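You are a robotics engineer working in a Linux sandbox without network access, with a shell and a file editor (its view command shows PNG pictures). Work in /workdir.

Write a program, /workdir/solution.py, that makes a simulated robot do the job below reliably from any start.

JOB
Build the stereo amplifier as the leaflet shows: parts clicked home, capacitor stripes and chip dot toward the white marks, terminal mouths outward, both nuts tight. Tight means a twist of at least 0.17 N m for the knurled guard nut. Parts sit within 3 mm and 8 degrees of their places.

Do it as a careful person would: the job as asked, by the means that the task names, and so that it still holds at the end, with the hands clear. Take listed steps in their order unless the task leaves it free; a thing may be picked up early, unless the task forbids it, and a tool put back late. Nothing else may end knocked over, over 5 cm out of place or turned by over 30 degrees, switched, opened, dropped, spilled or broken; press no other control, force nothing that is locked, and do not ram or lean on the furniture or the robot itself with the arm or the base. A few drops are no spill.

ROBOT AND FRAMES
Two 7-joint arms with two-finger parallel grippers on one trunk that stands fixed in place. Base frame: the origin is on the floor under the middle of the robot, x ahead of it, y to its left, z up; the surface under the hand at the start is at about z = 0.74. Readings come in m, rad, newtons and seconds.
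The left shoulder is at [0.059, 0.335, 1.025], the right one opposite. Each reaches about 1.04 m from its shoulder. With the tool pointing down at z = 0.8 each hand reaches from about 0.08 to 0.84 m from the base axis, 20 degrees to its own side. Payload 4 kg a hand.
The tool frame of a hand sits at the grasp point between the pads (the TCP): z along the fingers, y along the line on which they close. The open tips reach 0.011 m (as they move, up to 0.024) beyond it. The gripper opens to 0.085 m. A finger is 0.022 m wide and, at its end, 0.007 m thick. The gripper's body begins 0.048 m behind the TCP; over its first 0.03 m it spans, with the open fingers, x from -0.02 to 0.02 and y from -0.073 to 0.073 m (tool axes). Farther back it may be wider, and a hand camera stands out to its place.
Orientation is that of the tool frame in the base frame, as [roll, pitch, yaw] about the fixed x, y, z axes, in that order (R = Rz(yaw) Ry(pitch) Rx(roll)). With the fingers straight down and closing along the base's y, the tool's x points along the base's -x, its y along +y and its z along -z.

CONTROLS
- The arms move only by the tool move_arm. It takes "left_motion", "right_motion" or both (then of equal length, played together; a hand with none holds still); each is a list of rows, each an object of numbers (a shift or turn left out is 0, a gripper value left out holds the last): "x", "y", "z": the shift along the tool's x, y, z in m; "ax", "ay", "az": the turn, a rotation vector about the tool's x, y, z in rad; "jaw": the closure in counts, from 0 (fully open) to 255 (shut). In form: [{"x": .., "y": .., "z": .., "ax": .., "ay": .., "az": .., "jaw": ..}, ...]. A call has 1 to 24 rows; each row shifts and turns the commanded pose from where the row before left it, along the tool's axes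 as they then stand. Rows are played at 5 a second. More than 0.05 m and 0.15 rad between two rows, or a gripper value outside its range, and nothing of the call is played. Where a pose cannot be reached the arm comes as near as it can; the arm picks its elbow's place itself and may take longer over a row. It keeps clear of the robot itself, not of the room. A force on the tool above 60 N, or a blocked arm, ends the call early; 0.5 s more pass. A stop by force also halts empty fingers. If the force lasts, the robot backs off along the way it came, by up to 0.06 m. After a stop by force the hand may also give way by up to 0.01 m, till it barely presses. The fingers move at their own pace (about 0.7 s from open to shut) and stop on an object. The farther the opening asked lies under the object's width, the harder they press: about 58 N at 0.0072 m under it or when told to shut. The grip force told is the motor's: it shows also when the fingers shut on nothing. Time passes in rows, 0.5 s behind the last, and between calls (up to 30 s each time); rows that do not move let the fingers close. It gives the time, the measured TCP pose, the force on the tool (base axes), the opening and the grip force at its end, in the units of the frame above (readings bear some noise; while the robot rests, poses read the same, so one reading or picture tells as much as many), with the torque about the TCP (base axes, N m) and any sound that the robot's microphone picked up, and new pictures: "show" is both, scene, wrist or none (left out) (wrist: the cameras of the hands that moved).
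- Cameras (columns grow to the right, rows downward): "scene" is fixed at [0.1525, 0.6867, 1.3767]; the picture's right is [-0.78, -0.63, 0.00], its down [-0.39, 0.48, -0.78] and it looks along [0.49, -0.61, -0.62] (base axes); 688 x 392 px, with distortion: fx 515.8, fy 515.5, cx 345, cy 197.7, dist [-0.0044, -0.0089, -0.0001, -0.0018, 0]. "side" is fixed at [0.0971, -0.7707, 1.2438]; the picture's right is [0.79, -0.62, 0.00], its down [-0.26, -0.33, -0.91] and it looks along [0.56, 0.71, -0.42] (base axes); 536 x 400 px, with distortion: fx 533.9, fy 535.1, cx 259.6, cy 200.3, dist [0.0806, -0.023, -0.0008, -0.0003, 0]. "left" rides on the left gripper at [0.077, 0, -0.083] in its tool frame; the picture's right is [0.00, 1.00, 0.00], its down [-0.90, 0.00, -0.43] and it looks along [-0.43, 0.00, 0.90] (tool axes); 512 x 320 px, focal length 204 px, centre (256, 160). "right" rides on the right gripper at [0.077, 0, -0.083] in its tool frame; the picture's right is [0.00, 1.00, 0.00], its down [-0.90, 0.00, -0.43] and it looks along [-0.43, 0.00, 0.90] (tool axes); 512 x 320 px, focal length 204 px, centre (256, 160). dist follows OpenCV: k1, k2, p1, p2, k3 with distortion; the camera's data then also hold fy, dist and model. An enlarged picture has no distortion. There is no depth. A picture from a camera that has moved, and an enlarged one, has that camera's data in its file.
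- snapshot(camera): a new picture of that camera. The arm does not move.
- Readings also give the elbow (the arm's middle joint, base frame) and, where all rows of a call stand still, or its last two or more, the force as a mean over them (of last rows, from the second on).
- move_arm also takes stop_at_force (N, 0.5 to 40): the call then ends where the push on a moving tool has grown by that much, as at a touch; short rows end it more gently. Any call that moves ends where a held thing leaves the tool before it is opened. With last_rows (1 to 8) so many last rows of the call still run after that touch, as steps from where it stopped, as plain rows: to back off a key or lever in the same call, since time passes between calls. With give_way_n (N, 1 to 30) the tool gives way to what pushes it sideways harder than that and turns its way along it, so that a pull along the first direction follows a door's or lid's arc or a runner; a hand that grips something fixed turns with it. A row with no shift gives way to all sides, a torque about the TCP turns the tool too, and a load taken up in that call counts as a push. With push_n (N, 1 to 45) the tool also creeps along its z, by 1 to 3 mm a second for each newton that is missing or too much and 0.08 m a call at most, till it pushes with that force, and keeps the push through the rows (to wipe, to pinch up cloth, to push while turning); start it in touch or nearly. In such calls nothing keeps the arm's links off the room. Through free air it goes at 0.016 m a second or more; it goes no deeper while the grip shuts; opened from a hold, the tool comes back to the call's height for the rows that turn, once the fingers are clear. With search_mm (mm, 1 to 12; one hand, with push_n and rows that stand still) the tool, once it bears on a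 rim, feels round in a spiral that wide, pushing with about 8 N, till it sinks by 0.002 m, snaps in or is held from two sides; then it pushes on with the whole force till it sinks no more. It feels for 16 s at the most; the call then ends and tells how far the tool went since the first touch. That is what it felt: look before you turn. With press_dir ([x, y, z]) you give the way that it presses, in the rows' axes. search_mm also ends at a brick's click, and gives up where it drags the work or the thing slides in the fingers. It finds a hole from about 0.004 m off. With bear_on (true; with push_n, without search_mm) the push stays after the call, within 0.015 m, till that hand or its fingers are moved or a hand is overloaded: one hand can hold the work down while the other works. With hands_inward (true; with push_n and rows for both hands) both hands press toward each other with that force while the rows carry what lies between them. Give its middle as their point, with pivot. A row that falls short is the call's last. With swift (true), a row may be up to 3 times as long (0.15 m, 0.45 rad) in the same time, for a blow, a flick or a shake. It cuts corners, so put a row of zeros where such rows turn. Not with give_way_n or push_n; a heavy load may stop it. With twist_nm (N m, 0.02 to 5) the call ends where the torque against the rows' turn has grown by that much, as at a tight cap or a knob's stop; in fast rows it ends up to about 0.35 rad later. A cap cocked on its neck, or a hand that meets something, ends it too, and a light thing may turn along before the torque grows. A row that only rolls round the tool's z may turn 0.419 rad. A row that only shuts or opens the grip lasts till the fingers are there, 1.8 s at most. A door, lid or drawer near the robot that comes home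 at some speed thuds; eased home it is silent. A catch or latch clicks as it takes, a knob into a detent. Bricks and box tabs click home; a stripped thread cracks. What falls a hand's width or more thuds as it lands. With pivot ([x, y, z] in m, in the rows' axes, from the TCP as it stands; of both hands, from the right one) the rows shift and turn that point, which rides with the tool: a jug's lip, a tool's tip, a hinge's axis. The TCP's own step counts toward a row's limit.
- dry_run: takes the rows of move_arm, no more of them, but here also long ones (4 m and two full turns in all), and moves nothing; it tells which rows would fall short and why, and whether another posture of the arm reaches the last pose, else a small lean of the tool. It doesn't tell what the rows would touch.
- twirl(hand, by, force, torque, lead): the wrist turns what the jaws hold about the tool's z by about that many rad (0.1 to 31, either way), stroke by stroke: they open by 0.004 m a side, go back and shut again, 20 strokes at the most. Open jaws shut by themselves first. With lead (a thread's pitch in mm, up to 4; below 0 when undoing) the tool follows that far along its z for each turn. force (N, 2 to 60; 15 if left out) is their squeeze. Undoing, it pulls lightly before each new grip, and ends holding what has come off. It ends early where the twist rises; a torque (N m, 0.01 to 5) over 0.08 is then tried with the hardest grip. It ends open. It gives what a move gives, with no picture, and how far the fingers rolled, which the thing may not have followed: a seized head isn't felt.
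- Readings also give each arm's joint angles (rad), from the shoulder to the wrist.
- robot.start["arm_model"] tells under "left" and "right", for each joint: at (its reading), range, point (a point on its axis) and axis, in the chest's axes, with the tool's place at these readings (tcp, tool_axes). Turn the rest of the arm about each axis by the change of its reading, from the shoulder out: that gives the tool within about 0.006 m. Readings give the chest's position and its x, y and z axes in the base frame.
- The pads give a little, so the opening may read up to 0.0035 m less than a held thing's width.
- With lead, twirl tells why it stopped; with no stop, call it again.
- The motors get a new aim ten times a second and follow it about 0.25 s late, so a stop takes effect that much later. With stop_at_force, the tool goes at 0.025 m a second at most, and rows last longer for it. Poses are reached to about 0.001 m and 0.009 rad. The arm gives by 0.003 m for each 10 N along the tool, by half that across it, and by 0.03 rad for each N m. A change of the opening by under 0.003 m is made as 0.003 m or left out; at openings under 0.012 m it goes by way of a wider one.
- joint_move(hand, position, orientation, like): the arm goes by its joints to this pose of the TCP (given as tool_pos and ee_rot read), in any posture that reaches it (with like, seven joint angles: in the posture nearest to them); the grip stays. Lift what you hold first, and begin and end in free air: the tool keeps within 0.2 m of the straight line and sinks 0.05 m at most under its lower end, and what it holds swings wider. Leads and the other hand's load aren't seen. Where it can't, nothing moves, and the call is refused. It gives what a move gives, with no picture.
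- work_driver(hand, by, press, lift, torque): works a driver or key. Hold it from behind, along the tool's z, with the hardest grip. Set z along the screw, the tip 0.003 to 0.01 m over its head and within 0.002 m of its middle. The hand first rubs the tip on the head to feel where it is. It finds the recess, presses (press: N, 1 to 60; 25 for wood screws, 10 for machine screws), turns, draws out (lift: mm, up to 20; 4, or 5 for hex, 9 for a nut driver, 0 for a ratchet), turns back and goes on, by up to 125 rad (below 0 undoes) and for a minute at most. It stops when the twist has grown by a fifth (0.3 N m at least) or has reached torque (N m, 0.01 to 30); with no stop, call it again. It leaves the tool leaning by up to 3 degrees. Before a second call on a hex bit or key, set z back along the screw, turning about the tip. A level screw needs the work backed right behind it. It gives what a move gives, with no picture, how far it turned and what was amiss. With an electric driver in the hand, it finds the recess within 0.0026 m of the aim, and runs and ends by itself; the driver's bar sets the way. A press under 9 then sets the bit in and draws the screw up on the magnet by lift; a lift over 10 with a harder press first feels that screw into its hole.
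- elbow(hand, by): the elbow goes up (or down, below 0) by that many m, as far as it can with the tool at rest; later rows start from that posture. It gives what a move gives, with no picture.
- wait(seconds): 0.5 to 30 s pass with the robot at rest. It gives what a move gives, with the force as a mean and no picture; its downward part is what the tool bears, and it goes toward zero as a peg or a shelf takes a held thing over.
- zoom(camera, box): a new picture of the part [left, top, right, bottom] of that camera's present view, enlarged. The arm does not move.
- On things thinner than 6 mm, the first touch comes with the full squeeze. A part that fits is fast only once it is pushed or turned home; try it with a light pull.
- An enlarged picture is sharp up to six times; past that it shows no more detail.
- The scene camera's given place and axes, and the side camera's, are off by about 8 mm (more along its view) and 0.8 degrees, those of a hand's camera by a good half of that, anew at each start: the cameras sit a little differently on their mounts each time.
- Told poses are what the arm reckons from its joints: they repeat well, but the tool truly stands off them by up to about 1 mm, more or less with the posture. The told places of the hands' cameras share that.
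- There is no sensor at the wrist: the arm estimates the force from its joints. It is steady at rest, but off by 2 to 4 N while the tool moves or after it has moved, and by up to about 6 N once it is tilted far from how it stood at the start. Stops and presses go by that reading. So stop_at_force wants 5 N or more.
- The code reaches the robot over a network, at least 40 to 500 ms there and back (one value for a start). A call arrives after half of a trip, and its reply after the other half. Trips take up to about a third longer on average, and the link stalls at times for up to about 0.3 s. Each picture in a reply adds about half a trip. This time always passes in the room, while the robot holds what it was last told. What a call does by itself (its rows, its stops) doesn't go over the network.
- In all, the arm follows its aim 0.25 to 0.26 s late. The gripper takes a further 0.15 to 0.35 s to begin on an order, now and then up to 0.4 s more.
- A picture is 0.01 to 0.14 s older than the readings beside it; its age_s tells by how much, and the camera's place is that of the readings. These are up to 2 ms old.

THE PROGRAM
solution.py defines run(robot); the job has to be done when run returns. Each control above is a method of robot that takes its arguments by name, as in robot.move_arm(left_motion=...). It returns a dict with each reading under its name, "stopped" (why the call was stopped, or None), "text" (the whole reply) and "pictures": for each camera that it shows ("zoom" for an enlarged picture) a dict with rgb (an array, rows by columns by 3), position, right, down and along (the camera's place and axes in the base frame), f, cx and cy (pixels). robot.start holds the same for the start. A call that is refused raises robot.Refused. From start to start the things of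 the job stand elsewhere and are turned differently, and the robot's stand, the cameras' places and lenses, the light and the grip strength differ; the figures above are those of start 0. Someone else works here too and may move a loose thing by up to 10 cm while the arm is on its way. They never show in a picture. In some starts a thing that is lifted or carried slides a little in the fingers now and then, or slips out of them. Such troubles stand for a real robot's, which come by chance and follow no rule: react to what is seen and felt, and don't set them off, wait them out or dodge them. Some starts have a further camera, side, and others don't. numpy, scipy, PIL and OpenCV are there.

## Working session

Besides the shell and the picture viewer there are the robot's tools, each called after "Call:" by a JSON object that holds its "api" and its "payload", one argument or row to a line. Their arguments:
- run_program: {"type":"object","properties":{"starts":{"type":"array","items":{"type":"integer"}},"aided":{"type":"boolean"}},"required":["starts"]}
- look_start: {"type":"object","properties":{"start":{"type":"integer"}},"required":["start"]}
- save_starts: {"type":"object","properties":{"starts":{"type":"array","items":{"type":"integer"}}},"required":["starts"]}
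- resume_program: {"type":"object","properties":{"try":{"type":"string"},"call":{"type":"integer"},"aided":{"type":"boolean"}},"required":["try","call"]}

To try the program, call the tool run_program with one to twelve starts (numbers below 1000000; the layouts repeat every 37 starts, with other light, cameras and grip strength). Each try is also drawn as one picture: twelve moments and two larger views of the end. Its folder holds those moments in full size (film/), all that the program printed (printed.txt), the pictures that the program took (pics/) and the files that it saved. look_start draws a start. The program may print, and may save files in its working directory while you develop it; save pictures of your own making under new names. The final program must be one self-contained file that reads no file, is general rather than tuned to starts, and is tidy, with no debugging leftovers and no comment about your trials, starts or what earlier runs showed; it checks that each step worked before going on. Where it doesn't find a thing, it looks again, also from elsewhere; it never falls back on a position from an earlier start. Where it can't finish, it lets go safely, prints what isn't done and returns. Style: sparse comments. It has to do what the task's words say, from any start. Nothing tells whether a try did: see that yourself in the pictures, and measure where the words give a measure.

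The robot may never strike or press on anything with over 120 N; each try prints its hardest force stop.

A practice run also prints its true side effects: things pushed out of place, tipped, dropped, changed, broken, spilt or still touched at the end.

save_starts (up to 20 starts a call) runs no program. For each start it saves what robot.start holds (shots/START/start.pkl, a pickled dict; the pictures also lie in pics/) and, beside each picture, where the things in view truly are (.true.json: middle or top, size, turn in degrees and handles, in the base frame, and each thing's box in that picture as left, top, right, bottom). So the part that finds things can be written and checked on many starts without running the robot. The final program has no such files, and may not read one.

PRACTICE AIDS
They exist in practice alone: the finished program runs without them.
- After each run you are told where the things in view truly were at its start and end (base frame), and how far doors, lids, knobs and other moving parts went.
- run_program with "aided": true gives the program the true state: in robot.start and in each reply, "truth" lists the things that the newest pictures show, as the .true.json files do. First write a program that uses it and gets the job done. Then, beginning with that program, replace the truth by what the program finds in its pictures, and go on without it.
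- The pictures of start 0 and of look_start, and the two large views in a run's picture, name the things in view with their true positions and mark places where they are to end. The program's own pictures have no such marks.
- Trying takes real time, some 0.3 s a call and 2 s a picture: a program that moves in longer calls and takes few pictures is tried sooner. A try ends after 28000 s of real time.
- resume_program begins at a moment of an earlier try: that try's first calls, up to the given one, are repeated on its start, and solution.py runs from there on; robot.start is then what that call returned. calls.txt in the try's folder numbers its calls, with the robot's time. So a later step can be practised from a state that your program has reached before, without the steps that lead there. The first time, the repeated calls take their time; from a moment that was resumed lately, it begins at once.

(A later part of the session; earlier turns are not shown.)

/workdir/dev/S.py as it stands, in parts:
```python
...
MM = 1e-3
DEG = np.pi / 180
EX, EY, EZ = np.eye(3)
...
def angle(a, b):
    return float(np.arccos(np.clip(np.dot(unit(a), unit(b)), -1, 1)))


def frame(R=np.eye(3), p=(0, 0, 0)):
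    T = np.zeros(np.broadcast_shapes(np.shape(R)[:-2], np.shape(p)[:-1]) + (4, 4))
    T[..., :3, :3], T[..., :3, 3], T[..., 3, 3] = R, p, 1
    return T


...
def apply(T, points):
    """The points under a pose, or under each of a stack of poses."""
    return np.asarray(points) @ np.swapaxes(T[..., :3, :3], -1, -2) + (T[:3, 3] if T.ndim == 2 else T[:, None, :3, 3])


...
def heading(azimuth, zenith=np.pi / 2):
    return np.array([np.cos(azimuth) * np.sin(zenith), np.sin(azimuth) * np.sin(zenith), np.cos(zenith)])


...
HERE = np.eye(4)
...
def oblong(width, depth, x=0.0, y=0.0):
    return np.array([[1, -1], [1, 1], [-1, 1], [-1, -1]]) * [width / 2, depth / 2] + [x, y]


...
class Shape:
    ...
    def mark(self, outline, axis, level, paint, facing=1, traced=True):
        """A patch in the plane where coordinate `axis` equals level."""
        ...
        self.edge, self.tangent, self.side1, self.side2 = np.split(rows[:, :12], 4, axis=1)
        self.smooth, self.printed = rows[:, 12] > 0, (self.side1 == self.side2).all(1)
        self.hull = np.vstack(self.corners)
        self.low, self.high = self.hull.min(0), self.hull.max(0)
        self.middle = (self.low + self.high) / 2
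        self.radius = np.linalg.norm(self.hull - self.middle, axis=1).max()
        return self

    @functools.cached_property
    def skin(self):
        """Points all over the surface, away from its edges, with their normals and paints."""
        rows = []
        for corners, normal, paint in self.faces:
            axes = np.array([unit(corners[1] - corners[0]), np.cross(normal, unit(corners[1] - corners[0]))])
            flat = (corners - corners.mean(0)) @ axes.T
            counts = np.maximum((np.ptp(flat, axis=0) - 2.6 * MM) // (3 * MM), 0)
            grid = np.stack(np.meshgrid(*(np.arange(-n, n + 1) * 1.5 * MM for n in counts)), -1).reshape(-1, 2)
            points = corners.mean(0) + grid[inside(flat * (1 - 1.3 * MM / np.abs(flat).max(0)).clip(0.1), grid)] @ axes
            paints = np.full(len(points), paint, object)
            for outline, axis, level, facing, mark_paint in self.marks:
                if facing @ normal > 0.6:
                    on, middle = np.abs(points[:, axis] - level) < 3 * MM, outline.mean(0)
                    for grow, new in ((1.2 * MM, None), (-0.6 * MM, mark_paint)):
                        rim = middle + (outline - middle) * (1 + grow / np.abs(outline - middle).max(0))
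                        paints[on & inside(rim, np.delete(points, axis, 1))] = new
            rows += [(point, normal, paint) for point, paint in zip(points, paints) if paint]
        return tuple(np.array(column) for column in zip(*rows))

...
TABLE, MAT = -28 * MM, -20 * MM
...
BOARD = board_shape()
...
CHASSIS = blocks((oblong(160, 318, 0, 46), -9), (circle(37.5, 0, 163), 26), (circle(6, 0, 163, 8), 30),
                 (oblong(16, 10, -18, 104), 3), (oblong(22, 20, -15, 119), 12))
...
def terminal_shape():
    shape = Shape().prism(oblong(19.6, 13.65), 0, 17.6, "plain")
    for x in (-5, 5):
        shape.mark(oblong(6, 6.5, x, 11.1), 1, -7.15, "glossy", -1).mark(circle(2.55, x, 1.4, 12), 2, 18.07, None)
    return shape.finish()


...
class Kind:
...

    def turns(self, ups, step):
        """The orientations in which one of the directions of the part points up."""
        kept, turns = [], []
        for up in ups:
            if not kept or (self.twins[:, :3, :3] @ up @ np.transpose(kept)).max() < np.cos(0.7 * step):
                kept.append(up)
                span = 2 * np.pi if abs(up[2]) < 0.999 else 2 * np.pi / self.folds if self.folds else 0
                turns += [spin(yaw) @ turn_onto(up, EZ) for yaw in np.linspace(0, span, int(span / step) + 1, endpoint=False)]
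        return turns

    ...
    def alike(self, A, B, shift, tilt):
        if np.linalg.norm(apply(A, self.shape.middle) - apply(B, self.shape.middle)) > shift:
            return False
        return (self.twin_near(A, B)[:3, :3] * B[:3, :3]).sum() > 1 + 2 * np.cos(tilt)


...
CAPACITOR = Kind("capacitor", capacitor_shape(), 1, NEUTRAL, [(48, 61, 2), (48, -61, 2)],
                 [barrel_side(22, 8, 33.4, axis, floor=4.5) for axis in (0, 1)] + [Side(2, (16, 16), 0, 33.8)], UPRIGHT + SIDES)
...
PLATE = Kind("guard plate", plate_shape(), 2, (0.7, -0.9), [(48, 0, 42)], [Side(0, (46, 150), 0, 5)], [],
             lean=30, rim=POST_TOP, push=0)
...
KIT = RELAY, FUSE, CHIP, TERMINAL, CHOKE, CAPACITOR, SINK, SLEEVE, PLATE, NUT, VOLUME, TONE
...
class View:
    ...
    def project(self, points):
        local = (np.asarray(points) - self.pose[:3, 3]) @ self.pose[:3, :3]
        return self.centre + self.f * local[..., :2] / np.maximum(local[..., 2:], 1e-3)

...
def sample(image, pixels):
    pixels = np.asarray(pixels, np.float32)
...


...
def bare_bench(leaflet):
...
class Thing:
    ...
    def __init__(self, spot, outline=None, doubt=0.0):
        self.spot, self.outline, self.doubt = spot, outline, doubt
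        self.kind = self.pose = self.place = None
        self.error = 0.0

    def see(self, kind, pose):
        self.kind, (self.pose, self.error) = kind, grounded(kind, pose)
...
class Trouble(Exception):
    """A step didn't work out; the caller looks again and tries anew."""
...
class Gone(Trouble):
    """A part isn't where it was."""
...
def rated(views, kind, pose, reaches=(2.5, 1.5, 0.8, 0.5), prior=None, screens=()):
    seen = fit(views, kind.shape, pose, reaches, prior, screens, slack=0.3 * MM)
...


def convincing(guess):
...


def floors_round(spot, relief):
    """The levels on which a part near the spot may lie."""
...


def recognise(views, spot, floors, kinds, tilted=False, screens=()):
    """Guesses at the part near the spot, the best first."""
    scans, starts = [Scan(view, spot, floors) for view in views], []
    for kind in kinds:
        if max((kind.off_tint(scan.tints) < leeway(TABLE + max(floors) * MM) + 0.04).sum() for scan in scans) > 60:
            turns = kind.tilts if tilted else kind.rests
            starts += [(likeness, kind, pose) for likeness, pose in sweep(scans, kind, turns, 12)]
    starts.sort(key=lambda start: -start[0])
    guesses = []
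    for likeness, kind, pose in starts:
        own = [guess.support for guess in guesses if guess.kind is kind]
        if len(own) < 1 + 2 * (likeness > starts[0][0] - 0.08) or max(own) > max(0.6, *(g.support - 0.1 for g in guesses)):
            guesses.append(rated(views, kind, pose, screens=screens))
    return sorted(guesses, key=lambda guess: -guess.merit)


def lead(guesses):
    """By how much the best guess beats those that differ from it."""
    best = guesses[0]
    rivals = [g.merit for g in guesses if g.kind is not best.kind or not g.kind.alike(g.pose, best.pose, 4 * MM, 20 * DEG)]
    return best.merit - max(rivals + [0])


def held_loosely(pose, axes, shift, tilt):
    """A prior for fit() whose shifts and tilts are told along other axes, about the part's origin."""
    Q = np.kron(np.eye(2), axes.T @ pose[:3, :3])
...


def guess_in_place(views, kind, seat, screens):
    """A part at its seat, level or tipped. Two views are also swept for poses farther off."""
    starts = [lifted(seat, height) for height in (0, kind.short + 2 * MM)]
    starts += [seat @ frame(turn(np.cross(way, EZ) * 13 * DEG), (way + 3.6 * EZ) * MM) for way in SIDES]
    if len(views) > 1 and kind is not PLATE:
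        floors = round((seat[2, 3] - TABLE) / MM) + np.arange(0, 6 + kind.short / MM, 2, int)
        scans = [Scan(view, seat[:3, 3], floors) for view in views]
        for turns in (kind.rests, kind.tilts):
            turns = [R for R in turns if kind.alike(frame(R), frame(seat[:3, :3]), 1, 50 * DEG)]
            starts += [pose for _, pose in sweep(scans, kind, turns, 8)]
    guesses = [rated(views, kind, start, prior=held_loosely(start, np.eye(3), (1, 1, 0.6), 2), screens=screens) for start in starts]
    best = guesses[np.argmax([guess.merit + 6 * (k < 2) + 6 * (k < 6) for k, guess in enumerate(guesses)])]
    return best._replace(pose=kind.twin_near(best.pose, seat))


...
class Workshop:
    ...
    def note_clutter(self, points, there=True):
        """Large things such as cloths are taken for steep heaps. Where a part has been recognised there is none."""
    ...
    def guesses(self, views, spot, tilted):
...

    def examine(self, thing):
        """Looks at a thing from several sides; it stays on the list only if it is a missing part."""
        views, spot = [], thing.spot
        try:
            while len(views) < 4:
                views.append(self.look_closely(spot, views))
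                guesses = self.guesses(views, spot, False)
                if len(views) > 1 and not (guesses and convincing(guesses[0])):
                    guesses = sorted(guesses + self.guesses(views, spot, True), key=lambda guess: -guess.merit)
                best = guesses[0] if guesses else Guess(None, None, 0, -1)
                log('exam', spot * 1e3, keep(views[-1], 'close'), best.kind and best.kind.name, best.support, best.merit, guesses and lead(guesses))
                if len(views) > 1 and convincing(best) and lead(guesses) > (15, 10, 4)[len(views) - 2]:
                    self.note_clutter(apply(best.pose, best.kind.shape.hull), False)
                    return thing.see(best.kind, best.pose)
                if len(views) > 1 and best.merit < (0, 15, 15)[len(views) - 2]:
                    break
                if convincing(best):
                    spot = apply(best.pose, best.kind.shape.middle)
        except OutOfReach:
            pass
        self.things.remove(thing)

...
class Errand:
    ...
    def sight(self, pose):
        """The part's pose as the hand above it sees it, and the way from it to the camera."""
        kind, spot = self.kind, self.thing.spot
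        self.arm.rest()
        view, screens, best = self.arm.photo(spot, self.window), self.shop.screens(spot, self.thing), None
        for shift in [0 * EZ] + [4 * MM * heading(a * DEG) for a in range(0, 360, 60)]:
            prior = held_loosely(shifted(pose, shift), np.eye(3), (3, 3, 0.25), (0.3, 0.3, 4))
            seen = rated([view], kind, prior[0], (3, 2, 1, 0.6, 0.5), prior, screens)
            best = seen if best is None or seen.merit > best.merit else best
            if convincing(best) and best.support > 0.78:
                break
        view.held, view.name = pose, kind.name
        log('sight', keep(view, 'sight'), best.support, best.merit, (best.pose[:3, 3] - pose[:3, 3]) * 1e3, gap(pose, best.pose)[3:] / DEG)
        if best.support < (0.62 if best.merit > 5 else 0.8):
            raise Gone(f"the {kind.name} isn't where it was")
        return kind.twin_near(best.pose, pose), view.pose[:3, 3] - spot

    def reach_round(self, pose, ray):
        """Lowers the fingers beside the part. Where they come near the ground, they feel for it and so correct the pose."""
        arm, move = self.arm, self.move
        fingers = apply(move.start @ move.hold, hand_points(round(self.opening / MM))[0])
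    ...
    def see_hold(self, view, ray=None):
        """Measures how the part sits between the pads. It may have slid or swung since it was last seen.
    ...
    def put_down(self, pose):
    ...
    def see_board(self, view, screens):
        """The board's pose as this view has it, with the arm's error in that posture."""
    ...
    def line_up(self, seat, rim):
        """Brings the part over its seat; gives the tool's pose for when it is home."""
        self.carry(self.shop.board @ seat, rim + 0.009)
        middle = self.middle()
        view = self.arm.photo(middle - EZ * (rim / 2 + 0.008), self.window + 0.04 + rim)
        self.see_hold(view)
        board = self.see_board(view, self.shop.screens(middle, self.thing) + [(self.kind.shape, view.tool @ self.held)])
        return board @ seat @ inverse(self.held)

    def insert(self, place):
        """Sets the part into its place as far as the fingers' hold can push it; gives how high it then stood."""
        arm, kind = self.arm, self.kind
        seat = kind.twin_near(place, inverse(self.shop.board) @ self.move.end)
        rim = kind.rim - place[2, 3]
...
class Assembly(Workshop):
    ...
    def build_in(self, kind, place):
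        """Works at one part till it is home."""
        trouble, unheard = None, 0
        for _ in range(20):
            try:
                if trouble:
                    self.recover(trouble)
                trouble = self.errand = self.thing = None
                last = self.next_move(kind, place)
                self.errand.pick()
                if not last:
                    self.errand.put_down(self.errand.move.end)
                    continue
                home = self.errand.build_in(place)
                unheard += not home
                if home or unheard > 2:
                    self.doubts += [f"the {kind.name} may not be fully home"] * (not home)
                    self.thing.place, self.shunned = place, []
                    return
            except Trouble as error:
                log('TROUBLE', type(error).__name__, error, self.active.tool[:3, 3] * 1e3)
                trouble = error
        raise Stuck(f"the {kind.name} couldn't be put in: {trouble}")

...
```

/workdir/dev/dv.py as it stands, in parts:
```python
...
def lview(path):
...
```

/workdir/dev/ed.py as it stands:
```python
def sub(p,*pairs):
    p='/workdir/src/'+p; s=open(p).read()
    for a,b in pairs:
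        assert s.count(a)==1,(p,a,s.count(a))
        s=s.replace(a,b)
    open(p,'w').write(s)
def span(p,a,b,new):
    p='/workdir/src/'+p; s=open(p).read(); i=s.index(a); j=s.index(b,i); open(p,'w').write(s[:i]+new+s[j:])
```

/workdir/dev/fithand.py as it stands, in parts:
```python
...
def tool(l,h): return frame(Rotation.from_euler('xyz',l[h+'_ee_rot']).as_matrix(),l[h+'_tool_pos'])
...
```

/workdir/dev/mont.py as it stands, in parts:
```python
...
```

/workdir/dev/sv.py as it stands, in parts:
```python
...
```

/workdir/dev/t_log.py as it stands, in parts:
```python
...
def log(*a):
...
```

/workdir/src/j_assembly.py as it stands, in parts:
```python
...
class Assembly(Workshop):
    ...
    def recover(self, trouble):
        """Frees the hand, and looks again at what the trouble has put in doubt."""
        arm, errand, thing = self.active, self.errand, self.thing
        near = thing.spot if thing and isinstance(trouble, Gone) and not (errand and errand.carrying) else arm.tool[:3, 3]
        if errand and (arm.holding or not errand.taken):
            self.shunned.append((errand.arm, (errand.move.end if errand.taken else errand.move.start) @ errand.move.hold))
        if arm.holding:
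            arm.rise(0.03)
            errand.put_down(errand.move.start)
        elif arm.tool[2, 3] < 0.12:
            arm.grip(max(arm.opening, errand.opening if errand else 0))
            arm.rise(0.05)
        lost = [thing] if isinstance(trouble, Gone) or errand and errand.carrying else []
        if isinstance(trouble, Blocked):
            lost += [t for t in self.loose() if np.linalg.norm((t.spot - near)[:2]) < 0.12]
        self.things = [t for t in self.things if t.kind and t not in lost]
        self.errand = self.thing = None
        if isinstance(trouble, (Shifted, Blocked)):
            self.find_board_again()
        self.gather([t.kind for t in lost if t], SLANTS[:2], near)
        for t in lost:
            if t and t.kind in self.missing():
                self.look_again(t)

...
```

View /tmp/a.png

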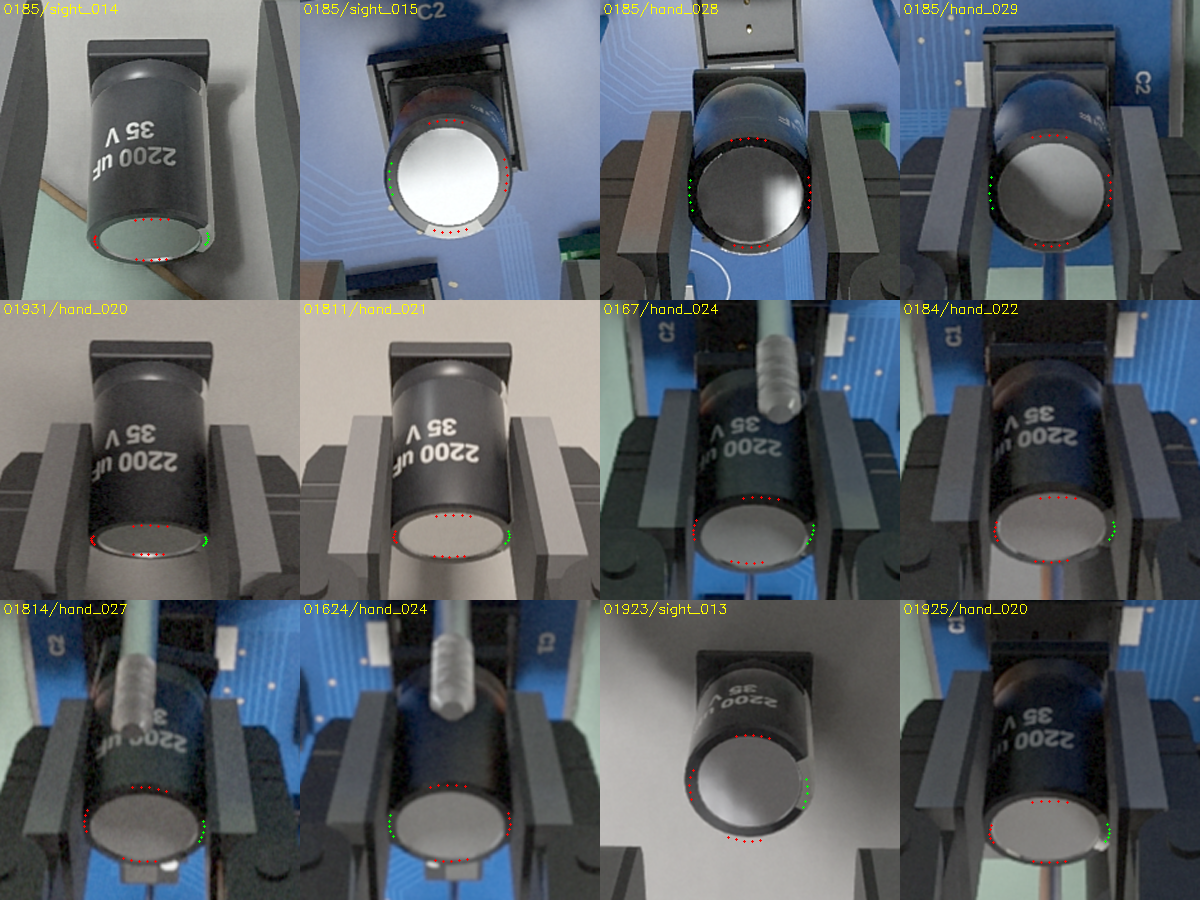

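```bash
cd /workdir/dev; cp -r ../src /tmp/src_019; cat > e1.py <<'EOF'
from ed import *
sub('b_shapes.py',
('shape.mark(oblong(6, 6.5, x, 11.1), 1, -7.15, "glossy", -1)','shape.mark(oblong(6, 6.5, x, 11.1), 1, -7.15, None, -1)'),
('''    def turns(self, ups, step):
''','''    @functools.cached_property
    def doubles(self):
        """The moves that leave the part's outline the same, but put its marks elsewhere; no move comes first."""
        hull, middle, moves = self.shape.hull, self.shape.middle, [HERE]
        for move in (frame(R, middle - R @ middle) for R in Rotation.create_group("O").as_matrix()):
            misfit = np.linalg.norm(apply(move, hull)[:, None] - hull, axis=2).min(1).max()
            if self.push and misfit < 1.3 * MM and not any(self.alike(move, other, MM, 5 * DEG) for other in moves):
                moves.append(move)
        return np.array(moves)

    def turns(self, ups, step):
'''))
sub('g_recognise.py',
('''            guesses.append(rated(views, kind, pose, screens=screens))
    return sorted(guesses, key=lambda guess: -guess.merit)


def lead(guesses):
    """By how much the best guess beats those that differ from it."""
    best = guesses[0]
    rivals = [g.merit for g in guesses if g.kind is not best.kind or not g.kind.alike(g.pose, best.pose, 4 * MM, 20 * DEG)]
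    return best.merit - max(rivals + [0])
''','''            guesses.append(rated(views, kind, pose, screens=screens))
    for best in sorted(guesses, key=lambda guess: -guess.merit)[:1]:
        guesses += [rated(views, best.kind, pose, screens=screens) for pose in best.pose @ best.kind.doubles[1:]]
    return sorted(guesses, key=lambda guess: -guess.merit)


def lead(guesses, marks=True):
    """By how much the best guess beats those that differ from it: in any way, or in more than their marks."""
    kind, pose, _, merit = guesses[0]
    same = [pose] if marks else pose @ kind.doubles
    rivals = [g for g in guesses if g.kind is not kind or not any(kind.alike(g.pose, p, 4 * MM, 20 * DEG) for p in same)]
    return merit - max([g.merit for g in rivals] + [0])
'''),
('''def guess_in_place(''','''def stripe_on_rim(view, pose):
    """How clearly, from 0 to 1, a capacitor that is seen from above shows the end of its stripe where it should."""
    if angle(view.pose[:3, 3] - apply(pose, 33.4 * MM * EZ), pose[:3, 2]) > 35 * DEG:
        return 0
    arcs = np.array([[9.95 * heading((way + a) * DEG) + 33.4 * EZ for a in range(-16, 17, 4)] for way in (180, 270, 0, 90)])
    light = np.median(sample(view.rgb, view.project(apply(pose, arcs * MM))).mean(2), 1) + 3
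    return np.clip(np.log(light[0] / light[1:].max()) / 0.5, 0, 1)


def other_way_round(view, kind, pose, screens):
    """The move that puts a part's marks where the view shows them, if they clearly aren't where the pose has them."""
    poses = pose @ kind.doubles
    merits = [rated([view], kind, p, (0.8, 0.5), held_loosely(p, np.eye(3), 0.5, 1), screens).merit for p in poses]
    if kind is CAPACITOR:
        merits = [merit + 35 * stripe_on_rim(view, p) for merit, p in zip(merits, poses)]
    log('  doubles', np.array(merits))
    return kind.doubles[np.argmax(merits)] if max(merits) > merits[0] + 20 else None


def guess_in_place('''))
sub('h_workshop.py',
('''                if len(views) > 1 and convincing(best) and lead(guesses) > (15, 10, 4)[len(views) - 2]:
                    self.note_clutter(apply(best.pose, best.kind.shape.hull), False)
''','''                if len(views) > 1 and convincing(best) and lead(guesses, len(views) < 4) > (15, 10, 4)[len(views) - 2]:
                    self.note_clutter(apply(best.pose, best.kind.shape.hull), False)
                    thing.marks_seen = lead(guesses) > 4
'''))
sub('d_bench.py',('''        self.error = 0.0

    def see''','''        self.error, self.marks_seen = 0.0, True

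    def see'''))
sub('j_assembly.py',
('''            raise Gone(f"the {kind.name} isn't where it was")
        return kind''','''            raise Gone(f"the {kind.name} isn't where it was")
        flip = other_way_round(view, kind, best.pose, screens)
        if flip is not None:
            self.thing.see(kind, best.pose @ flip)
            raise Trouble(f"the {kind.name} lies another way round")
        return kind'''),
('''        self.see_hold(view)
        board = self.see_board(view, self.shop.screens(middle, self.thing) + [(self.kind.shape, view.tool @ self.held)])
''','''        self.see_hold(view)
        pose, screens = view.tool @ self.held, self.shop.screens(middle, self.thing)
        flip = other_way_round(view, self.kind, pose, screens)
        if flip is not None:
            self.held, self.move = self.held @ flip, self.move._replace(start=self.move.start @ flip)
            raise Trouble(f"the {self.kind.name} is held another way round")
        board = self.see_board(view, screens + [(self.kind.shape, pose)])
'''),
('''                    self.errand.put_down(self.errand.move.end)
                    continue
''','''                    self.errand.put_down(self.errand.move.end)
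                    if not self.thing.marks_seen:
                        raise Gone(f"the marks of the {kind.name} haven't been seen")
                    continue
'''))
EOF
python3 e1.py; python3 build.py; cat build.py; cat > dbl.py <<'EOF'
from dv import *
import S, sys, multiprocessing as mp
KN={k.name:k for k in KIT}
last=[]
S.log=lambda *a: last.append(a[1])
def one(p):
    v=lview(p)
    if not hasattr(v,'name'): return None
    k=KN[v.name]; pose=v.tool@v.held if 'hand_' in p else v.held
    if len(k.doubles)<2: return None
    scr=[(BOARD,HERE),(CHASSIS,HERE)]
    g=rated([v],k,pose,(3,2,1,.6,.5) if 'sight' in p else (2,1.2,.8,.5),held_loosely(pose,np.eye(3),(2,2,1),2),scr)
    other_way_round(v,k,g.pose,scr)
    return p,v.name,g.support,last[-1]
if __name__=='__main__':
    print({k.name:len(k.doubles) for k in KIT})
    P=sorted(p for r in sys.argv[1:] for n in ('sight','hand') for p in glob.glob(f'/workdir/runs/{r}_*/{n}_*.pkl'))
    with mp.Pool(2) as pool: R=[r for r in pool.map(one,P,8) if r]
    for name in KN:
        for t in ('sight','hand'):
            r=[x for x in R if x[1]==name and t+'_' in x[0] and x[2]>.3]
            if not r: continue
            L=np.array([x[3][0]-max(x[3][1:]) for x in r])
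            print(name,t,len(r),np.percentile(L,[2,10,50]).round(0),[(r[i][0][14:-4],round(r[i][2],2),int(L[i])) for i in np.argsort(L)[:9] if L[i]<-8])
EOF
time OMP_NUM_THREADS=1 python3 dbl.py 016 018 019
```

```text
import glob,sys
src=''.join(open(f).read() for f in sorted(glob.glob('/workdir/src/[a-y]_*.py')))
open('/workdir/dev/S.py','w').write(src)
if len(sys.argv)>1:
    open('/workdir/solution.py','w').write(src+''.join(open(f).read() for f in sys.argv[1:] if f!='final'))
{'relay': 4, 'fuse': 1, 'chip': 4, 'terminal': 4, 'choke': 2, 'capacitor': 4, 'heat sink': 1, 'sleeve': 1, 'guard plate': 1, 'nut': 1, 'volume knob': 2, 'tone knob': 2}
relay sight 40 [-0. 55. 99.] []
relay hand 73 [ -0.  67. 106.] []
chip sight 34 [72. 91. 96.] []
chip hand 67 [49. 68. 82.] []
terminal sight 103 [ 2. 44. 79.] [('018_start11/sight_006', 0.56, -12)]
terminal hand 199 [-6.  9. 59.] [('018_start13/hand_008', 0.67, -12), ('018_start6/hand_010', 0.68, -10), ('019_start26/hand_013', 0.65, -10), ('016_start24/hand_012', 0.72, -10)]
choke sight 66 [17. 63. 71.] []
choke hand 129 [-11.  -4.  24.] [('016_start7/hand_014', 0.7, -13), ('018_start1/hand_020', 0.84, -12), ('019_start31/hand_014', 0.84, -12), ('019_start27/hand_017', 0.85, -10), ('019_start25/hand_018', 0.9, -9)]
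capacitor sight 130 [-19.  18.  48.] [('019_start16/sight_014', 0.79, -36), ('018_start5/sight_015', 0.76, -33), ('019_start16/sight_013', 0.86, -25), ('019_start16/sight_017', 0.8, -15)]
capacitor hand 256 [-26.   1.  33.] [('019_start16/hand_025', 0.76, -38), ('019_start16/hand_027', 0.81, -35), ('019_start16/hand_028', 0.59, -34), ('019_start26/hand_030', 0.48, -33), ('018_start5/hand_028', 0.81, -28), ('019_start16/hand_026', 0.73, -27), ('018_start6/hand_024', 0.59, -11), ('019_start25/hand_022', 0.82, -8)]
volume knob sight 31 [18. 34. 44.] []
volume knob hand 62 [-2.  9. 45.] [('016_start32/hand_035', 0.74, -20)]
tone knob sight 71 [21. 23. 34.] []
tone knob hand 140 [ 7. 19. 32.] []
real	0m45.658s
user	1m26.075s
sys	0m3.578s
```

```bash
cd /workdir/dev; python3 sv.py 019_start16 sight_017 019_start26 hand_029 hand_030 016_start32 hand_035; grep -B12 -A25 "hand_030" ../runs/019_start26/log.txt | grep -v feel | cut -c1-160
```

```text
[1292] ground 1.26 [-0.6  0.4  5.7]
[1296] grip 22.10 22.00 [ 1.2  1.9 -0.5] [ 0.5 -0.4 -0.4] 45.50
[1300] hand hand_028 0.73 0.73 0 [-1.8 -0.1  0.5] 0.85 22.10
[1310] hand hand_029 0.50 0.51 6 [ 0.5  0.1 -0.1] 6.28 22.10
[1311] board 0.61 961 [-0.4  0.4  1.7] [ 0.2 -0.1 -0.3] 5.00
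[1327] touch [ 0.  -0.6  7.1] rim 3.80 [-1.8 -1.3 -0.9]
[1380]   push 10 {'search_mm': 3} [ 40.3 -90.4  40.5] F [-1.   0.8  7. ] the right tool went since the first touch: [-0.0073, -0.0121, -0.0016]
[1385]   push 2 {} [ 39.8 -90.9  40.6] F [1.4 1.4 2.8] 
[1389] searched False [ -7.7 -13.3   5.4]
[1389] pushed False [ -7.7 -13.3   5.4]
[1399] hand hand_030 0.44 0.44 0 [ 0.2 -0.2  0.1] -0.25 21.60
[1400] board 0.58 914 [-0.3  0.3  1.8] [ 0.1 -0.1 -0.3] 5.00
[1417] touch [ 0.8 -0.9  4.4] rim 3.80 [0.  1.9 0.5]
[1438]   push 10 {'search_mm': 3} [ 48.1 -76.7  39.9] F [1.7 1.4 7. ] the right tool went since the first touch: [-0.0009, 0.002, 0.0002] | stopped in row 6 (ri
[1443]   push 2 {} [ 48.3 -77.2  40.1] F [-2.6  0.8  2.1] 
[1446] searched True [ 0.2 -0.1  4.5]
[1451]   push 14 {} [ 47.5 -77.8  38.5] F [-0.5 -0.  11.7] 
[1455]   push 25 {} [ 47.5 -78.   38.1] F [-0.5 -1.1 23.2] 
[1460]   push 2 {} [ 47.7 -77.4  38.3] F [-0.1  0.4  7.7] 
[1460] pushed False [-0.3  0.3  2.9]
[1466] board 0.66 1297 [-0.9  0.1  1.2] [-0.1 -0.4 -0.2] 5.00
[1466] seated seated_003 0.63 47.36 [-0.  -1.5  2. ] [-8.3 -0.8  1.3] False
[1474] board 0.83 487 [ 0.2 -1.   0.7] [ 0.2  0.  -0.1] 0.00
[1476] seated seated_004 0.71 59.71 [ 0.  -2.1  2.3] [-9.1 -0.8  0.8] False
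[1476] TROUBLE Trouble the capacitor sits askew [ 47.6 -25.2 101.6]
[1482] REFIND refind_001 [150.2 218.6] 0.74 [ 1.1  0.   0.   0.   0.  -0. ] [ 0.8 -0.6  0.1  0.2  0.3 -0.1]
[1483] == PLAN capacitor right -9 0 2.24 True [ 47.8 -60.5  20.8] [ 48. -61.   2.]
[1486] sight sight_016 0.71 59.27 [ 0.3 -0.7  0.3] [ 0.4 -0.1  6.3]
[1489] down 9.60 [-0.3 -0.6 -0.2] [ 1.4  0.5 -0.5]
[1495] grip 21.60 22.00 [-0.9  1.3  1.7] [ 0.1 -0.1  0.7] 45.70
[1500] hand hand_031 0.62 0.62 0 [-0.2  0.1 -1. ] -0.49 21.60
[1506] hand hand_032 0.60 0.60 0 [ 0.  -0.  -0.1] -0.45 21.60
```

View /tmp/a.png

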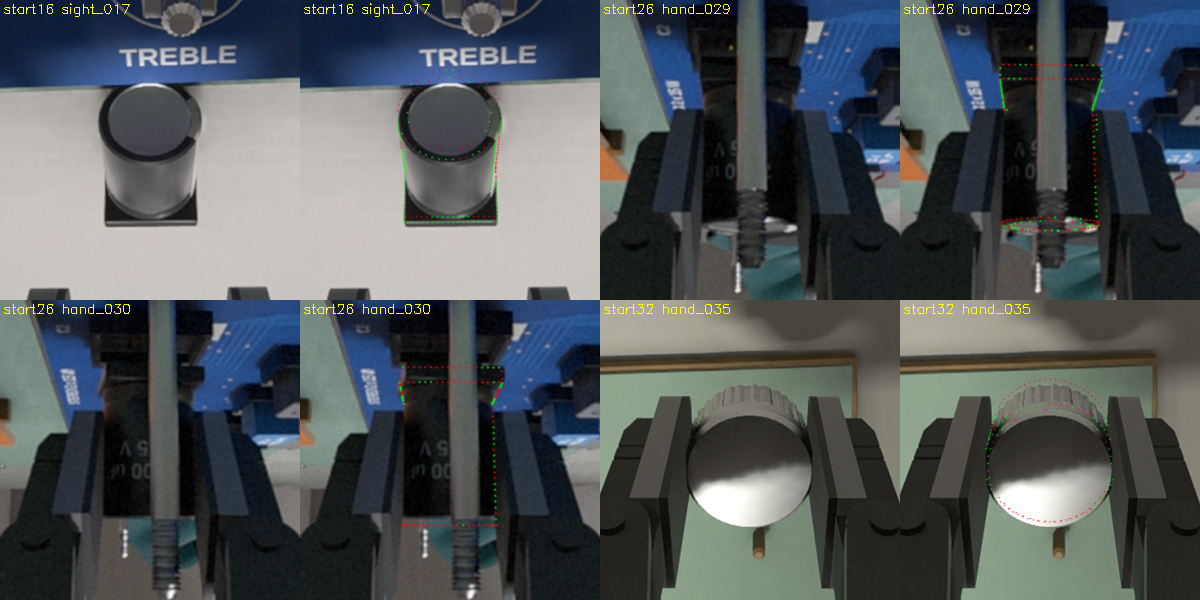

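```bash
cd /workdir/dev; cat > e1.py <<'EOF'
from ed import *
sub('g_recognise.py',
('''def other_way_round(view, kind, pose, screens):
    """The move that puts a part's marks where the view shows them, if they clearly aren't where the pose has them."""
''','''def marks_elsewhere(view, kind, pose, screens):
    """Whether the view suggests that the part is another way round than the pose has it."""
'''),
('''    return kind.doubles[np.argmax(merits)] if max(merits) > merits[0] + 20 else None
''','''    return max(merits) > merits[0] + 18
'''))
sub('j_assembly.py',
('''        flip = other_way_round(view, kind, best.pose, screens)
        if flip is not None:
            self.thing.see(kind, best.pose @ flip)
            raise Trouble(f"the {kind.name} lies another way round")
''','''        if marks_elsewhere(view, kind, best.pose, screens):
            raise Gone(f"the {kind.name} seems to lie another way round")
'''),
('''        flip = other_way_round(view, self.kind, pose, screens)
        if flip is not None:
            self.held, self.move = self.held @ flip, self.move._replace(start=self.move.start @ flip)
            raise Trouble(f"the {self.kind.name} is held another way round")
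''','''        if marks_elsewhere(view, self.kind, pose, screens):
            raise Gone(f"the {self.kind.name} seems to be held another way round")
'''),
('''        near = thing.spot if thing and isinstance(trouble, Gone) and not (errand and errand.carrying) else arm.tool[:3, 3]
''','''        dropped = errand and errand.carrying and not arm.holding
        near = thing.spot if thing and isinstance(trouble, Gone) and not dropped else arm.tool[:3, 3]
'''),
('''        lost = [thing] if isinstance(trouble, Gone) or errand and errand.carrying else []
''','''        lost = [thing] if isinstance(trouble, Gone) or dropped else []
'''))
EOF
python3 e1.py; python3 build.py; cat ../src/e_arm.py; cat t_exp.py
```

```text
# ---------------------------------------------------------------- the arms

TIGHT = 0.26  # N m, with a margin for the error of the arm's estimate


class Trouble(Exception):
    """A step didn't work out; the caller looks again and tries anew."""


class OutOfReach(Trouble):
    pass


class Gone(Trouble):
    """A part isn't where it was."""


class Blocked(Trouble):
    """The hand met something that it didn't know of."""


class Shifted(Trouble):
    """The board isn't where it was."""


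class Stuck(Exception):
    """The job can't be finished."""


def lean_and_yaw(R):
    lean = turn_onto(-EZ, R[:, 2])
    flat = lean.T @ R @ DOWN
    return turn_vector(lean), np.arctan2(flat[1, 0], flat[0, 0])


def wrapped(a):
    return (a + np.pi) % (2 * np.pi) - np.pi


def between(A, B, share, yaw_change):
    (lean0, yaw0), (lean1, _) = lean_and_yaw(A[:3, :3]), lean_and_yaw(B[:3, :3])
    R = turn(lean0 + (lean1 - lean0) * share) @ spin(yaw0 + yaw_change * share) @ DOWN
    return frame(R, A[:3, 3] + (B[:3, 3] - A[:3, 3]) * share)


def line(A, B, yaw_change=None, pace=1.0):
    """Poses from A to B, near enough to each other to be played as rows."""
    (lean0, yaw0), (lean1, yaw1) = lean_and_yaw(A[:3, :3]), lean_and_yaw(B[:3, :3])
    change = wrapped(yaw1 - yaw0) if yaw_change is None else yaw_change
    turning = abs(change) + np.linalg.norm(lean1 - lean0)
    count = int(max(np.linalg.norm(B[:3, 3] - A[:3, 3]) / 0.04, turning / 0.14) / pace) + 1
    return [between(A, B, share, change) for share in np.arange(1, count + 1) / count]


class Arm:
    """One arm, with its poses in the frame on which both arms agree."""
    UPPER, FORE, WRIST, SWIVEL = 0.421, 0.314, 0.3095, 0.2
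    EASY = -0.45, 0.35, -0.8, 1.6, 0.25, 1.35

    def __init__(self, robot, hand):
        self.robot, self.hand = robot, hand
        self.side = 1 if hand == "left" else -1
        start = robot.start
        self.shoulder = np.array(start["chest position"]) + np.array(start["arm_model"][hand]["point"][1])
        self.agreed, self.mount = np.eye(4), np.eye(4)
        self.holding, self.snaps = 0.0, 0
        self.note(start)
        self.aim = self.tool
        self.camera = inverse(self.tool) @ View(start["pictures"][hand]).told
        lens = start["pictures"][hand]
        self.f, self.centre = lens["f"], np.array([lens["cx"], lens["cy"]])
        self.size = np.array(lens["rgb"].shape[1::-1])

    def note(self, reply):
        hand = self.hand
        self.reply = reply
        told = frame(Rotation.from_euler("xyz", reply[hand + "_ee_rot"]).as_matrix(), reply[hand + "_tool_pos"])
        self.tool = self.agreed @ told
        self.opening = reply[hand + "_gripper_width"]
        self.joints = np.array(reply[hand + "_joint angles"])
        self.elbow = np.array(reply[hand + "_elbow"])
        self.force = np.array(reply.get(hand + "_mean force", reply[hand + "_force"]))
        self.snaps += bool(re.search("heard:.*(snap|click)", reply.get("text", "")))
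        if 'heard' in reply.get('text', ''): log('HEARD', self.hand, extra(reply))
        if self.holding and ("left the tool" in (reply["stopped"] or "") or self.opening < self.holding - 4 * MM):
            log('SLIP', self.hand, self.tool[:3, 3] * 1e3, self.opening * 1e3, self.holding * 1e3, extra(reply))
            self.holding, self.aim = 0.0, self.tool
            raise Gone("the part slipped out")
        return reply

    def order(self, control, **arguments):
        try:
            return self.note(getattr(self.robot, control)(**arguments))
        except self.robot.Refused as refusal:
            raise OutOfReach(str(refusal))

    def agree(self, correction):
        self.agreed, self.shoulder = correction @ self.agreed, apply(correction, self.shoulder)
        self.tool, self.aim = correction @ self.tool, correction @ self.aim

    def elbow_circle(self, wrist):
        span = wrist - self.shoulder
        distance = np.linalg.norm(span, axis=-1)
        u = span / distance[..., None]
        up = unit(EZ - u * u[..., 2:])
        cos = np.clip((self.UPPER ** 2 + distance ** 2 - self.FORE ** 2) / (2 * self.UPPER * distance), -1, 1)
        return distance, u * cos[..., None], up, self.side * np.cross(up, u), np.sqrt(1 - cos ** 2)[..., None]

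    def swivel(self):
        _, _, up, out, _ = self.elbow_circle(self.tool[:3, 3] - self.WRIST * self.tool[:3, 2])
        upper = apply(self.agreed, self.elbow) - self.shoulder
        return np.arctan2(upper @ out, upper @ up)

    def posture(self, T, swivel=SWIVEL):
        """Stretch, wrist bend, wrist roll and forearm heading for tool poses, from a plain model of the arm."""
        y, z = T[..., :3, 1], T[..., :3, 2]
        wrist = T[..., :3, 3] - self.WRIST * z
        distance, forward, up, out, sin = self.elbow_circle(wrist)
        fore = unit(wrist - self.shoulder - self.UPPER * (forward + sin * (np.cos(swivel) * up + np.sin(swivel) * out)))
        hinge = unit(np.cross(fore, z))
        roll = wrapped(np.pi + self.side * np.arctan2((np.cross(hinge, y) * z).sum(-1), (hinge * y).sum(-1)))
        return distance, np.arccos(np.clip((fore * z).sum(-1), -1, 1)), roll

    def strain(self, T):
        """0 for a pose that is easy to take, 1 and more for one that is likely out of reach."""
        distance, bend, roll = self.posture(T)
        wrist = T[..., :3, 3] - self.WRIST * T[..., :3, 2]
        return np.max([0 * distance, (distance - 0.67) / 0.058, (0.40 - distance) / 0.08, (bend - 1.7) / 0.27,
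                       (0.5 - bend) / 0.25, (np.abs(roll) - 2.5) / 0.42, (0.2 - wrist[..., 0] + self.shoulder[0]) / 0.08,
                       np.minimum(wrist[..., 2] - SHELF + 0.02, wrist[..., 0] + 0.08) / 0.02], 0)

    def twist(self):
        """How far the arm is from its easy posture; above 1 it is cramped, or its wrist is bent the other way."""
        return max(abs(self.swivel() - self.SWIVEL) / 0.8, np.abs(self.joints[[0, 2, 4]]).max() / 2.2, 2 * (self.joints[5] < 0))

    def rows(self, poses):
        steps = [gap(before, pose) for before, pose in zip([self.aim, *poses], poses)]
        return [dict(zip(("x", "y", "z", "ax", "ay", "az"), map(float, step))) for step in steps]

    def reaches(self, poses):
        """Whether the arm can follow the poses from where it is."""
        poses = poses[::-1][::(len(poses) - 1) // 24 + 1][::-1]
        try:
            text = self.robot.dry_run(**{self.hand + "_motion": self.rows(poses)})["text"]
            if "fall short" in text: log('SHORT', self.hand, len(poses), self.strain(np.array(poses)).max(), self.swivel(), self.joints, re.sub(r'row (\d+, )+', 'row ', text)[:200])
            return "fall short" not in text
        except self.robot.Refused:
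            return False

    def play(self, poses, opening=None, **options):
        """Follows the poses; gives the last reply, early if a call was stopped."""
        for first in range(0, len(poses), 24):
            part = poses[first:first + 24]
            rows = self.rows(part)
            if opening is not None and first == 0:
                rows[0]["jaw"] = round(np.interp(opening, [0, 0.0088, 0.0285, 0.0525, 0.085], [255, 230, 170, 100, 0]))
            reply = self.order("move_arm", **{self.hand + "_motion": rows}, **options)
            self.aim = part[-1]
            if reply["stopped"] or "out of reach" in reply["text"]:
                self.aim = self.tool
                break
        return reply

    def follow(self, poses, opening=None):
        reply = self.play(poses, opening)
        miss = gap(poses[-1], self.tool)
        if reply["stopped"] or np.linalg.norm(miss[:3]) > 0.01 or np.linalg.norm(miss[3:]) > 0.08:
            log('FOLLOW', miss * 1e3, self.force, self.joints, extra(reply))
            self.play(line(self.aim, self.tool))
            failure = OutOfReach if "out of reach" in reply["text"] else Blocked
            raise failure(f"the {self.hand} hand didn't get where it should")

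    def settle(self, goal, tolerance=0.25 * MM):
        """Goes to a pose nearby and takes up what the joints' friction leaves over."""
        self.follow(line(self.aim, goal) + [goal])
        for _ in range(3):
            miss = gap(self.tool, goal)
            if np.linalg.norm(miss[:3]) + 0.04 * np.linalg.norm(miss[3:]) < tolerance:
                break
            self.follow([nudged(goal, 0.8 * miss)] * 2)
            self.aim = goal

    def rise(self, height):
        self.follow(line(self.aim, lifted(self.aim, height), pace=0.6))
        self.aim = self.tool

    def feel_down(self, level, force=6):
        """Lowers the TCP slowly to the level; gives how far above it the hand came to bear.

        The force reading errs in motion, so a touch has to be felt twice.
        """
        for _ in range(6):
            before = self.tool[2, 3]
            reply = self.play(line(self.aim, lifted(self.aim, level - self.aim[2, 3]), pace=0.1), stop_at_force=force)
            log('   feel', (self.tool[2, 3] - level) * 1e3, self.force, bool(reply['stopped']))
            if not reply["stopped"] or before - self.tool[2, 3] < MM:
                break
        return self.tool[2, 3] - level

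    def push(self, force, shift=0 * EZ, **options):
        """Pushes straight down. The arm's give would skew a plain push away from the shoulder."""
        way = self.tool[:3, :3].T @ unit(0.25 * unit((self.shoulder - self.tool[:3, 3]) * [1, 1, 0]) - EZ)
        poses = [shifted(self.aim, shift * share) for share in np.linspace(0, 1, 6 + int(np.linalg.norm(shift) / (4 * MM)))]
        reply = self.play(poses, push_n=force, press_dir=way.tolist(), **options)
        log('  push', force, options, self.tool[:3, 3] * 1e3, 'F', self.force, extra(reply))
        return reply

    def ease_off(self):
        self.push(2)
        self.aim = self.tool

    def grip(self, opening):
        self.holding = 0.0
        self.play([self.aim], opening)

    def twirl(self, by):
        """Turns a nut down till it is tight, or off if by is below 0; gives how far the fingers rolled."""
        self.holding = 0.0
        reply = self.order("twirl", hand=self.hand, by=by, force=20, torque=TIGHT if by > 0 else 1.5 * TIGHT, lead=np.copysign(0.8, by))
        self.aim = self.tool
        log('twirl', self.tool[:3, 3] * 1e3, self.force, self.opening * 1e3, extra(reply))
        rolled = re.search(r"rolled: (-?[\d.]+)", reply["text"])
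        return abs(float(rolled[1])) if rolled else 0.0

    def rest(self):
        self.order("wait", seconds=0.5)

    def routes(self, goal, relief, opening, load):
        """Ways to the goal: up, across at a level that clears everything, and down."""
        start = self.aim
        change = wrapped(lean_and_yaw(goal[:3, :3])[1] - lean_and_yaw(start[:3, :3])[1])
        winding = self.side * (self.joints[6] - wrapped(self.posture(goal)[2] + np.pi * (self.joints[5] < 0)))
        changes = sorted((change, change - np.copysign(2 * np.pi, change)), key=lambda c: abs(c - winding))
        middle = (start[:3, 3] + goal[:3, 3]) / 2
        easy = self.shoulder + [0.45, -0.1 * self.side, 0]
        for change, pull in itertools.product(changes, (0, 0.5, 1)):
            for level in min(start[2, 3], goal[2, 3]) + np.array([0, 15, 30, 50, 75, 100, 135, 175, 220]) * MM:
                first, last = (lifted(T, max(level - T[2, 3], 0)) for T in (start, goal))
                half = between(first, last, 0.5, change)
                half[:2, 3] += pull * (easy - middle)[:2]
                half[:3, :3] = turn(-pull * lean_and_yaw(half[:3, :3])[0]) @ half[:3, :3]
                across = np.array([first, *line(first, half, change / 2, 0.35), *line(half, last, change / 2, 0.35)])
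                if relief.passes(across, opening, load).all():
                    up = line(start, first) + [first] if level > start[2, 3] else []
                    down = [last] + line(last, goal) if level > goal[2, 3] else []
                    yield up + line(first, half, change / 2) + line(half, last, change / 2) + down
                    break

    def go(self, goal, relief, load=NOTHING, opening=None, onward=0.0):
        """Takes a way to the goal from whose end the hand can sink onward, if there is one."""
        for route in self.routes(goal, relief, max(self.opening, opening or 0), load):
            if self.reaches(route + [lifted(goal, -onward)]):
                self.follow(route, opening)
                return True
        return False

    def travel(self, goal, relief, load=NOTHING, opening=None, onward=0.0):
        """Goes to the goal through free air."""
        self.tuck_elbow()
        if (self.holding or self.twist() < 1) and self.go(goal, relief, load, opening, onward):
            return
        if self.twist() > 0.5:
            self.unwind(relief, load)
            if self.go(goal, relief, load, opening, onward):
                return
        raise OutOfReach(f"the {self.hand} hand finds no way")

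    def withdraw(self, offset, relief, load=NOTHING):
        """Goes to a spot before the shoulder, turned in any way that suits the arm."""
        lean, yaw = lean_and_yaw(self.aim[:3, :3])
        spot = self.shoulder + np.array(offset) * [1, self.side, 1]
        for kept, change in itertools.product((0, 1), (0, 0.9, -0.9, 1.8, -1.8, 3)):
            goal = frame(turn(kept * lean) @ spin(yaw + change) @ DOWN, spot)
            if (self.joints[5] < 0 or abs(self.posture(goal)[2]) < 2.5) and self.go(goal, relief, load):
                return
        raise OutOfReach(f"the {self.hand} hand finds no way back")

    def unwind(self, relief, load=NOTHING):
        """Brings the joints back to their easy posture, high over the table's near side."""
        log('UNWIND', self.hand, self.joints, self.swivel())
        self.withdraw((0.36, -0.03, 0.02), relief, load)
        goal = frame(spin(self.side * 1.5) @ DOWN, self.tool[:3, 3])
        told, easy = inverse(self.agreed) @ goal, np.r_[self.EASY, self.posture(goal)[2]]
        flipped = wrapped(easy * [1, 1, 1, 1, 1, -1, 1] + [0, 0, 0, 0, np.pi, 0, np.pi])
        for like in (easy, flipped, easy):
            with contextlib.suppress(OutOfReach):
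                self.order("joint_move", hand=self.hand, position=told[:3, 3].tolist(), like=like.tolist(),
                           orientation=Rotation.from_matrix(told[:3, :3]).as_euler("xyz").tolist())
                self.aim = self.tool
            log('unwound', self.joints, self.swivel(), self.twist())
            if self.twist() < 0.6:
                return

    def tuck_elbow(self):
        swivel = self.swivel()
        if swivel > 0.9:
            _, _, up, _, sin = self.elbow_circle(self.tool[:3, 3] - self.WRIST * self.tool[:3, 2])
            by = self.UPPER * sin[0] * up[2] * (np.cos(0.4) - np.cos(swivel))
            with contextlib.suppress(OutOfReach):
                self.order("elbow", hand=self.hand, by=float(by))

    def photo(self, point=None, width=None):
        """An enlarged picture, about `width` wide at the point; the whole picture without one."""
        if point is None:
            picture = self.robot.snapshot(camera=self.hand)["pictures"][self.hand]
        else:
            local = apply(inverse(self.tool @ self.camera @ self.mount), point)
            wide = int(np.clip(self.f * width / local[2], 88, self.size[0])) // 8 * 8
            box = np.array([wide, wide * self.size[1] // self.size[0]])
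            corner = np.clip(self.centre + self.f * local[:2] / local[2] - box / 2, 0, self.size - box).astype(int)
            picture = self.robot.zoom(camera=self.hand, box=[*map(int, corner), *map(int, corner + box)])["pictures"]["zoom"]
        view = View(picture, self.hand, self.opening)
        view.told = self.agreed @ view.told
        return self.placed(view)

    def placed(self, view):
        view.pose = view.told @ self.mount
        view.tool = view.told @ inverse(self.camera)
        view.screens = [(hand_screen(view.opening), view.tool)]
        return view

def run(robot):
    w = Assembly(robot)
    try:
        w.prepare(); checkpoint(w, 'p0')
        build(w)
    except Exception:
        log('CRASH', traceback.format_exc()); print(traceback.format_exc()[-200:])
    finish(w)
```

```bash
cd /workdir/dev; cat > q.py <<'EOF'
from dv import *
import S,time
run='/workdir/runs/019_start16/'
vs=[lview(run+n+'.pkl') for n in ['close_007','close_008']]
spot=np.array([-114.9,284.1,-15.9])*MM
rel=bare_bench(frame(p=[0.2, 0.046, TABLE]))
t=time.time()
G=recognise(vs,spot,floors_round(spot,rel),[k for k in KIT if k is not PLATE],False,[])
print([(g.kind.name,round(g.support,2),round(g.merit)) for g in G[:6]],lead(G),lead(G,False),time.time()-t)
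print(G[0].pose[:3,:3].round(2))
EOF
python3 q.py; python3 build.py t_log.py t_exp.py; python3 lint.py | head; ls ../runs/019_start16 | grep -v -E "pkl|\.ck"
```

```text
[('capacitor', 0.43, 11), ('capacitor', 0.46, -2), ('tone knob', 0.4, -10), ('tone knob', 0.39, -12), ('sleeve', 0.33, -19), ('capacitor', 0.5, -20)] 10.563185580797938 10.563185580797938 1.0007946491241455
[[ 0.87 -0.05 -0.49]
 [ 0.48 -0.15  0.87]
 [-0.12 -0.99 -0.1 ]]
unused globals ['_calls', 'restore', 'run']
unused methods []
unused attrs []
long lines [943, 1017, 1558, 1583, 1635, 1704, 1747, 1969, 2004, 2031, 2070, 2157, 2256, 2353, 2354, 2359, 2361, 2364, 2369, 2370] lines 2392
calls.txt
film
film.png
log.txt
pics
printed.txt
solution.py
```

```bash
cd /workdir/dev; sed -i 's/PLATE\],False,\[\])/PLATE],True,[])/' q.py; python3 q.py; cat >> q.py <<'EOF'
for V in (vs[:1],vs[1:]):
  for tl in (False,True):
    G=recognise(V,spot,floors_round(spot,rel),[k for k in KIT if k is not PLATE],tl,[])
    print(tl,[(g.kind.name,round(g.support,2),round(g.merit)) for g in G[:4]],G[0].pose[:3,0].round(2),G[0].pose[:3,2].round(2))
EOF
python3 q.py | tail -4
```

```text
[('capacitor', 0.72, 99), ('capacitor', 0.82, 77), ('capacitor', 0.73, 76), ('capacitor', 0.82, 75), ('capacitor', 0.74, 75), ('capacitor', 0.78, 52)] 21.301015126414768 75.59626948688452 4.521440505981445
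[[ 0.78  0.4  -0.49]
 [ 0.5   0.1   0.86]
 [ 0.39 -0.91 -0.12]]
False [('capacitor', 0.82, 126), ('capacitor', 0.79, 109), ('capacitor', 0.85, 92), ('capacitor', 0.8, 83)] [0.79 0.48 0.39] [-0.47  0.87 -0.13]
True [('capacitor', 0.85, 132), ('capacitor', 0.8, 111), ('capacitor', 0.74, 102), ('capacitor', 0.85, 92)] [0.78 0.48 0.39] [-0.47  0.87 -0.14]
False [('choke', 0.55, 1), ('tone knob', 0.5, 1), ('tone knob', 0.44, -1), ('sleeve', 0.35, -19)] [0.84 0.53 0.05] [-0.07  0.01  1.  ]
True [('capacitor', 0.7, 96), ('capacitor', 0.83, 69), ('capacitor', 0.81, 60), ('capacitor', 0.72, 56)] [0.78 0.49 0.39] [-0.4   0.87 -0.28]
```

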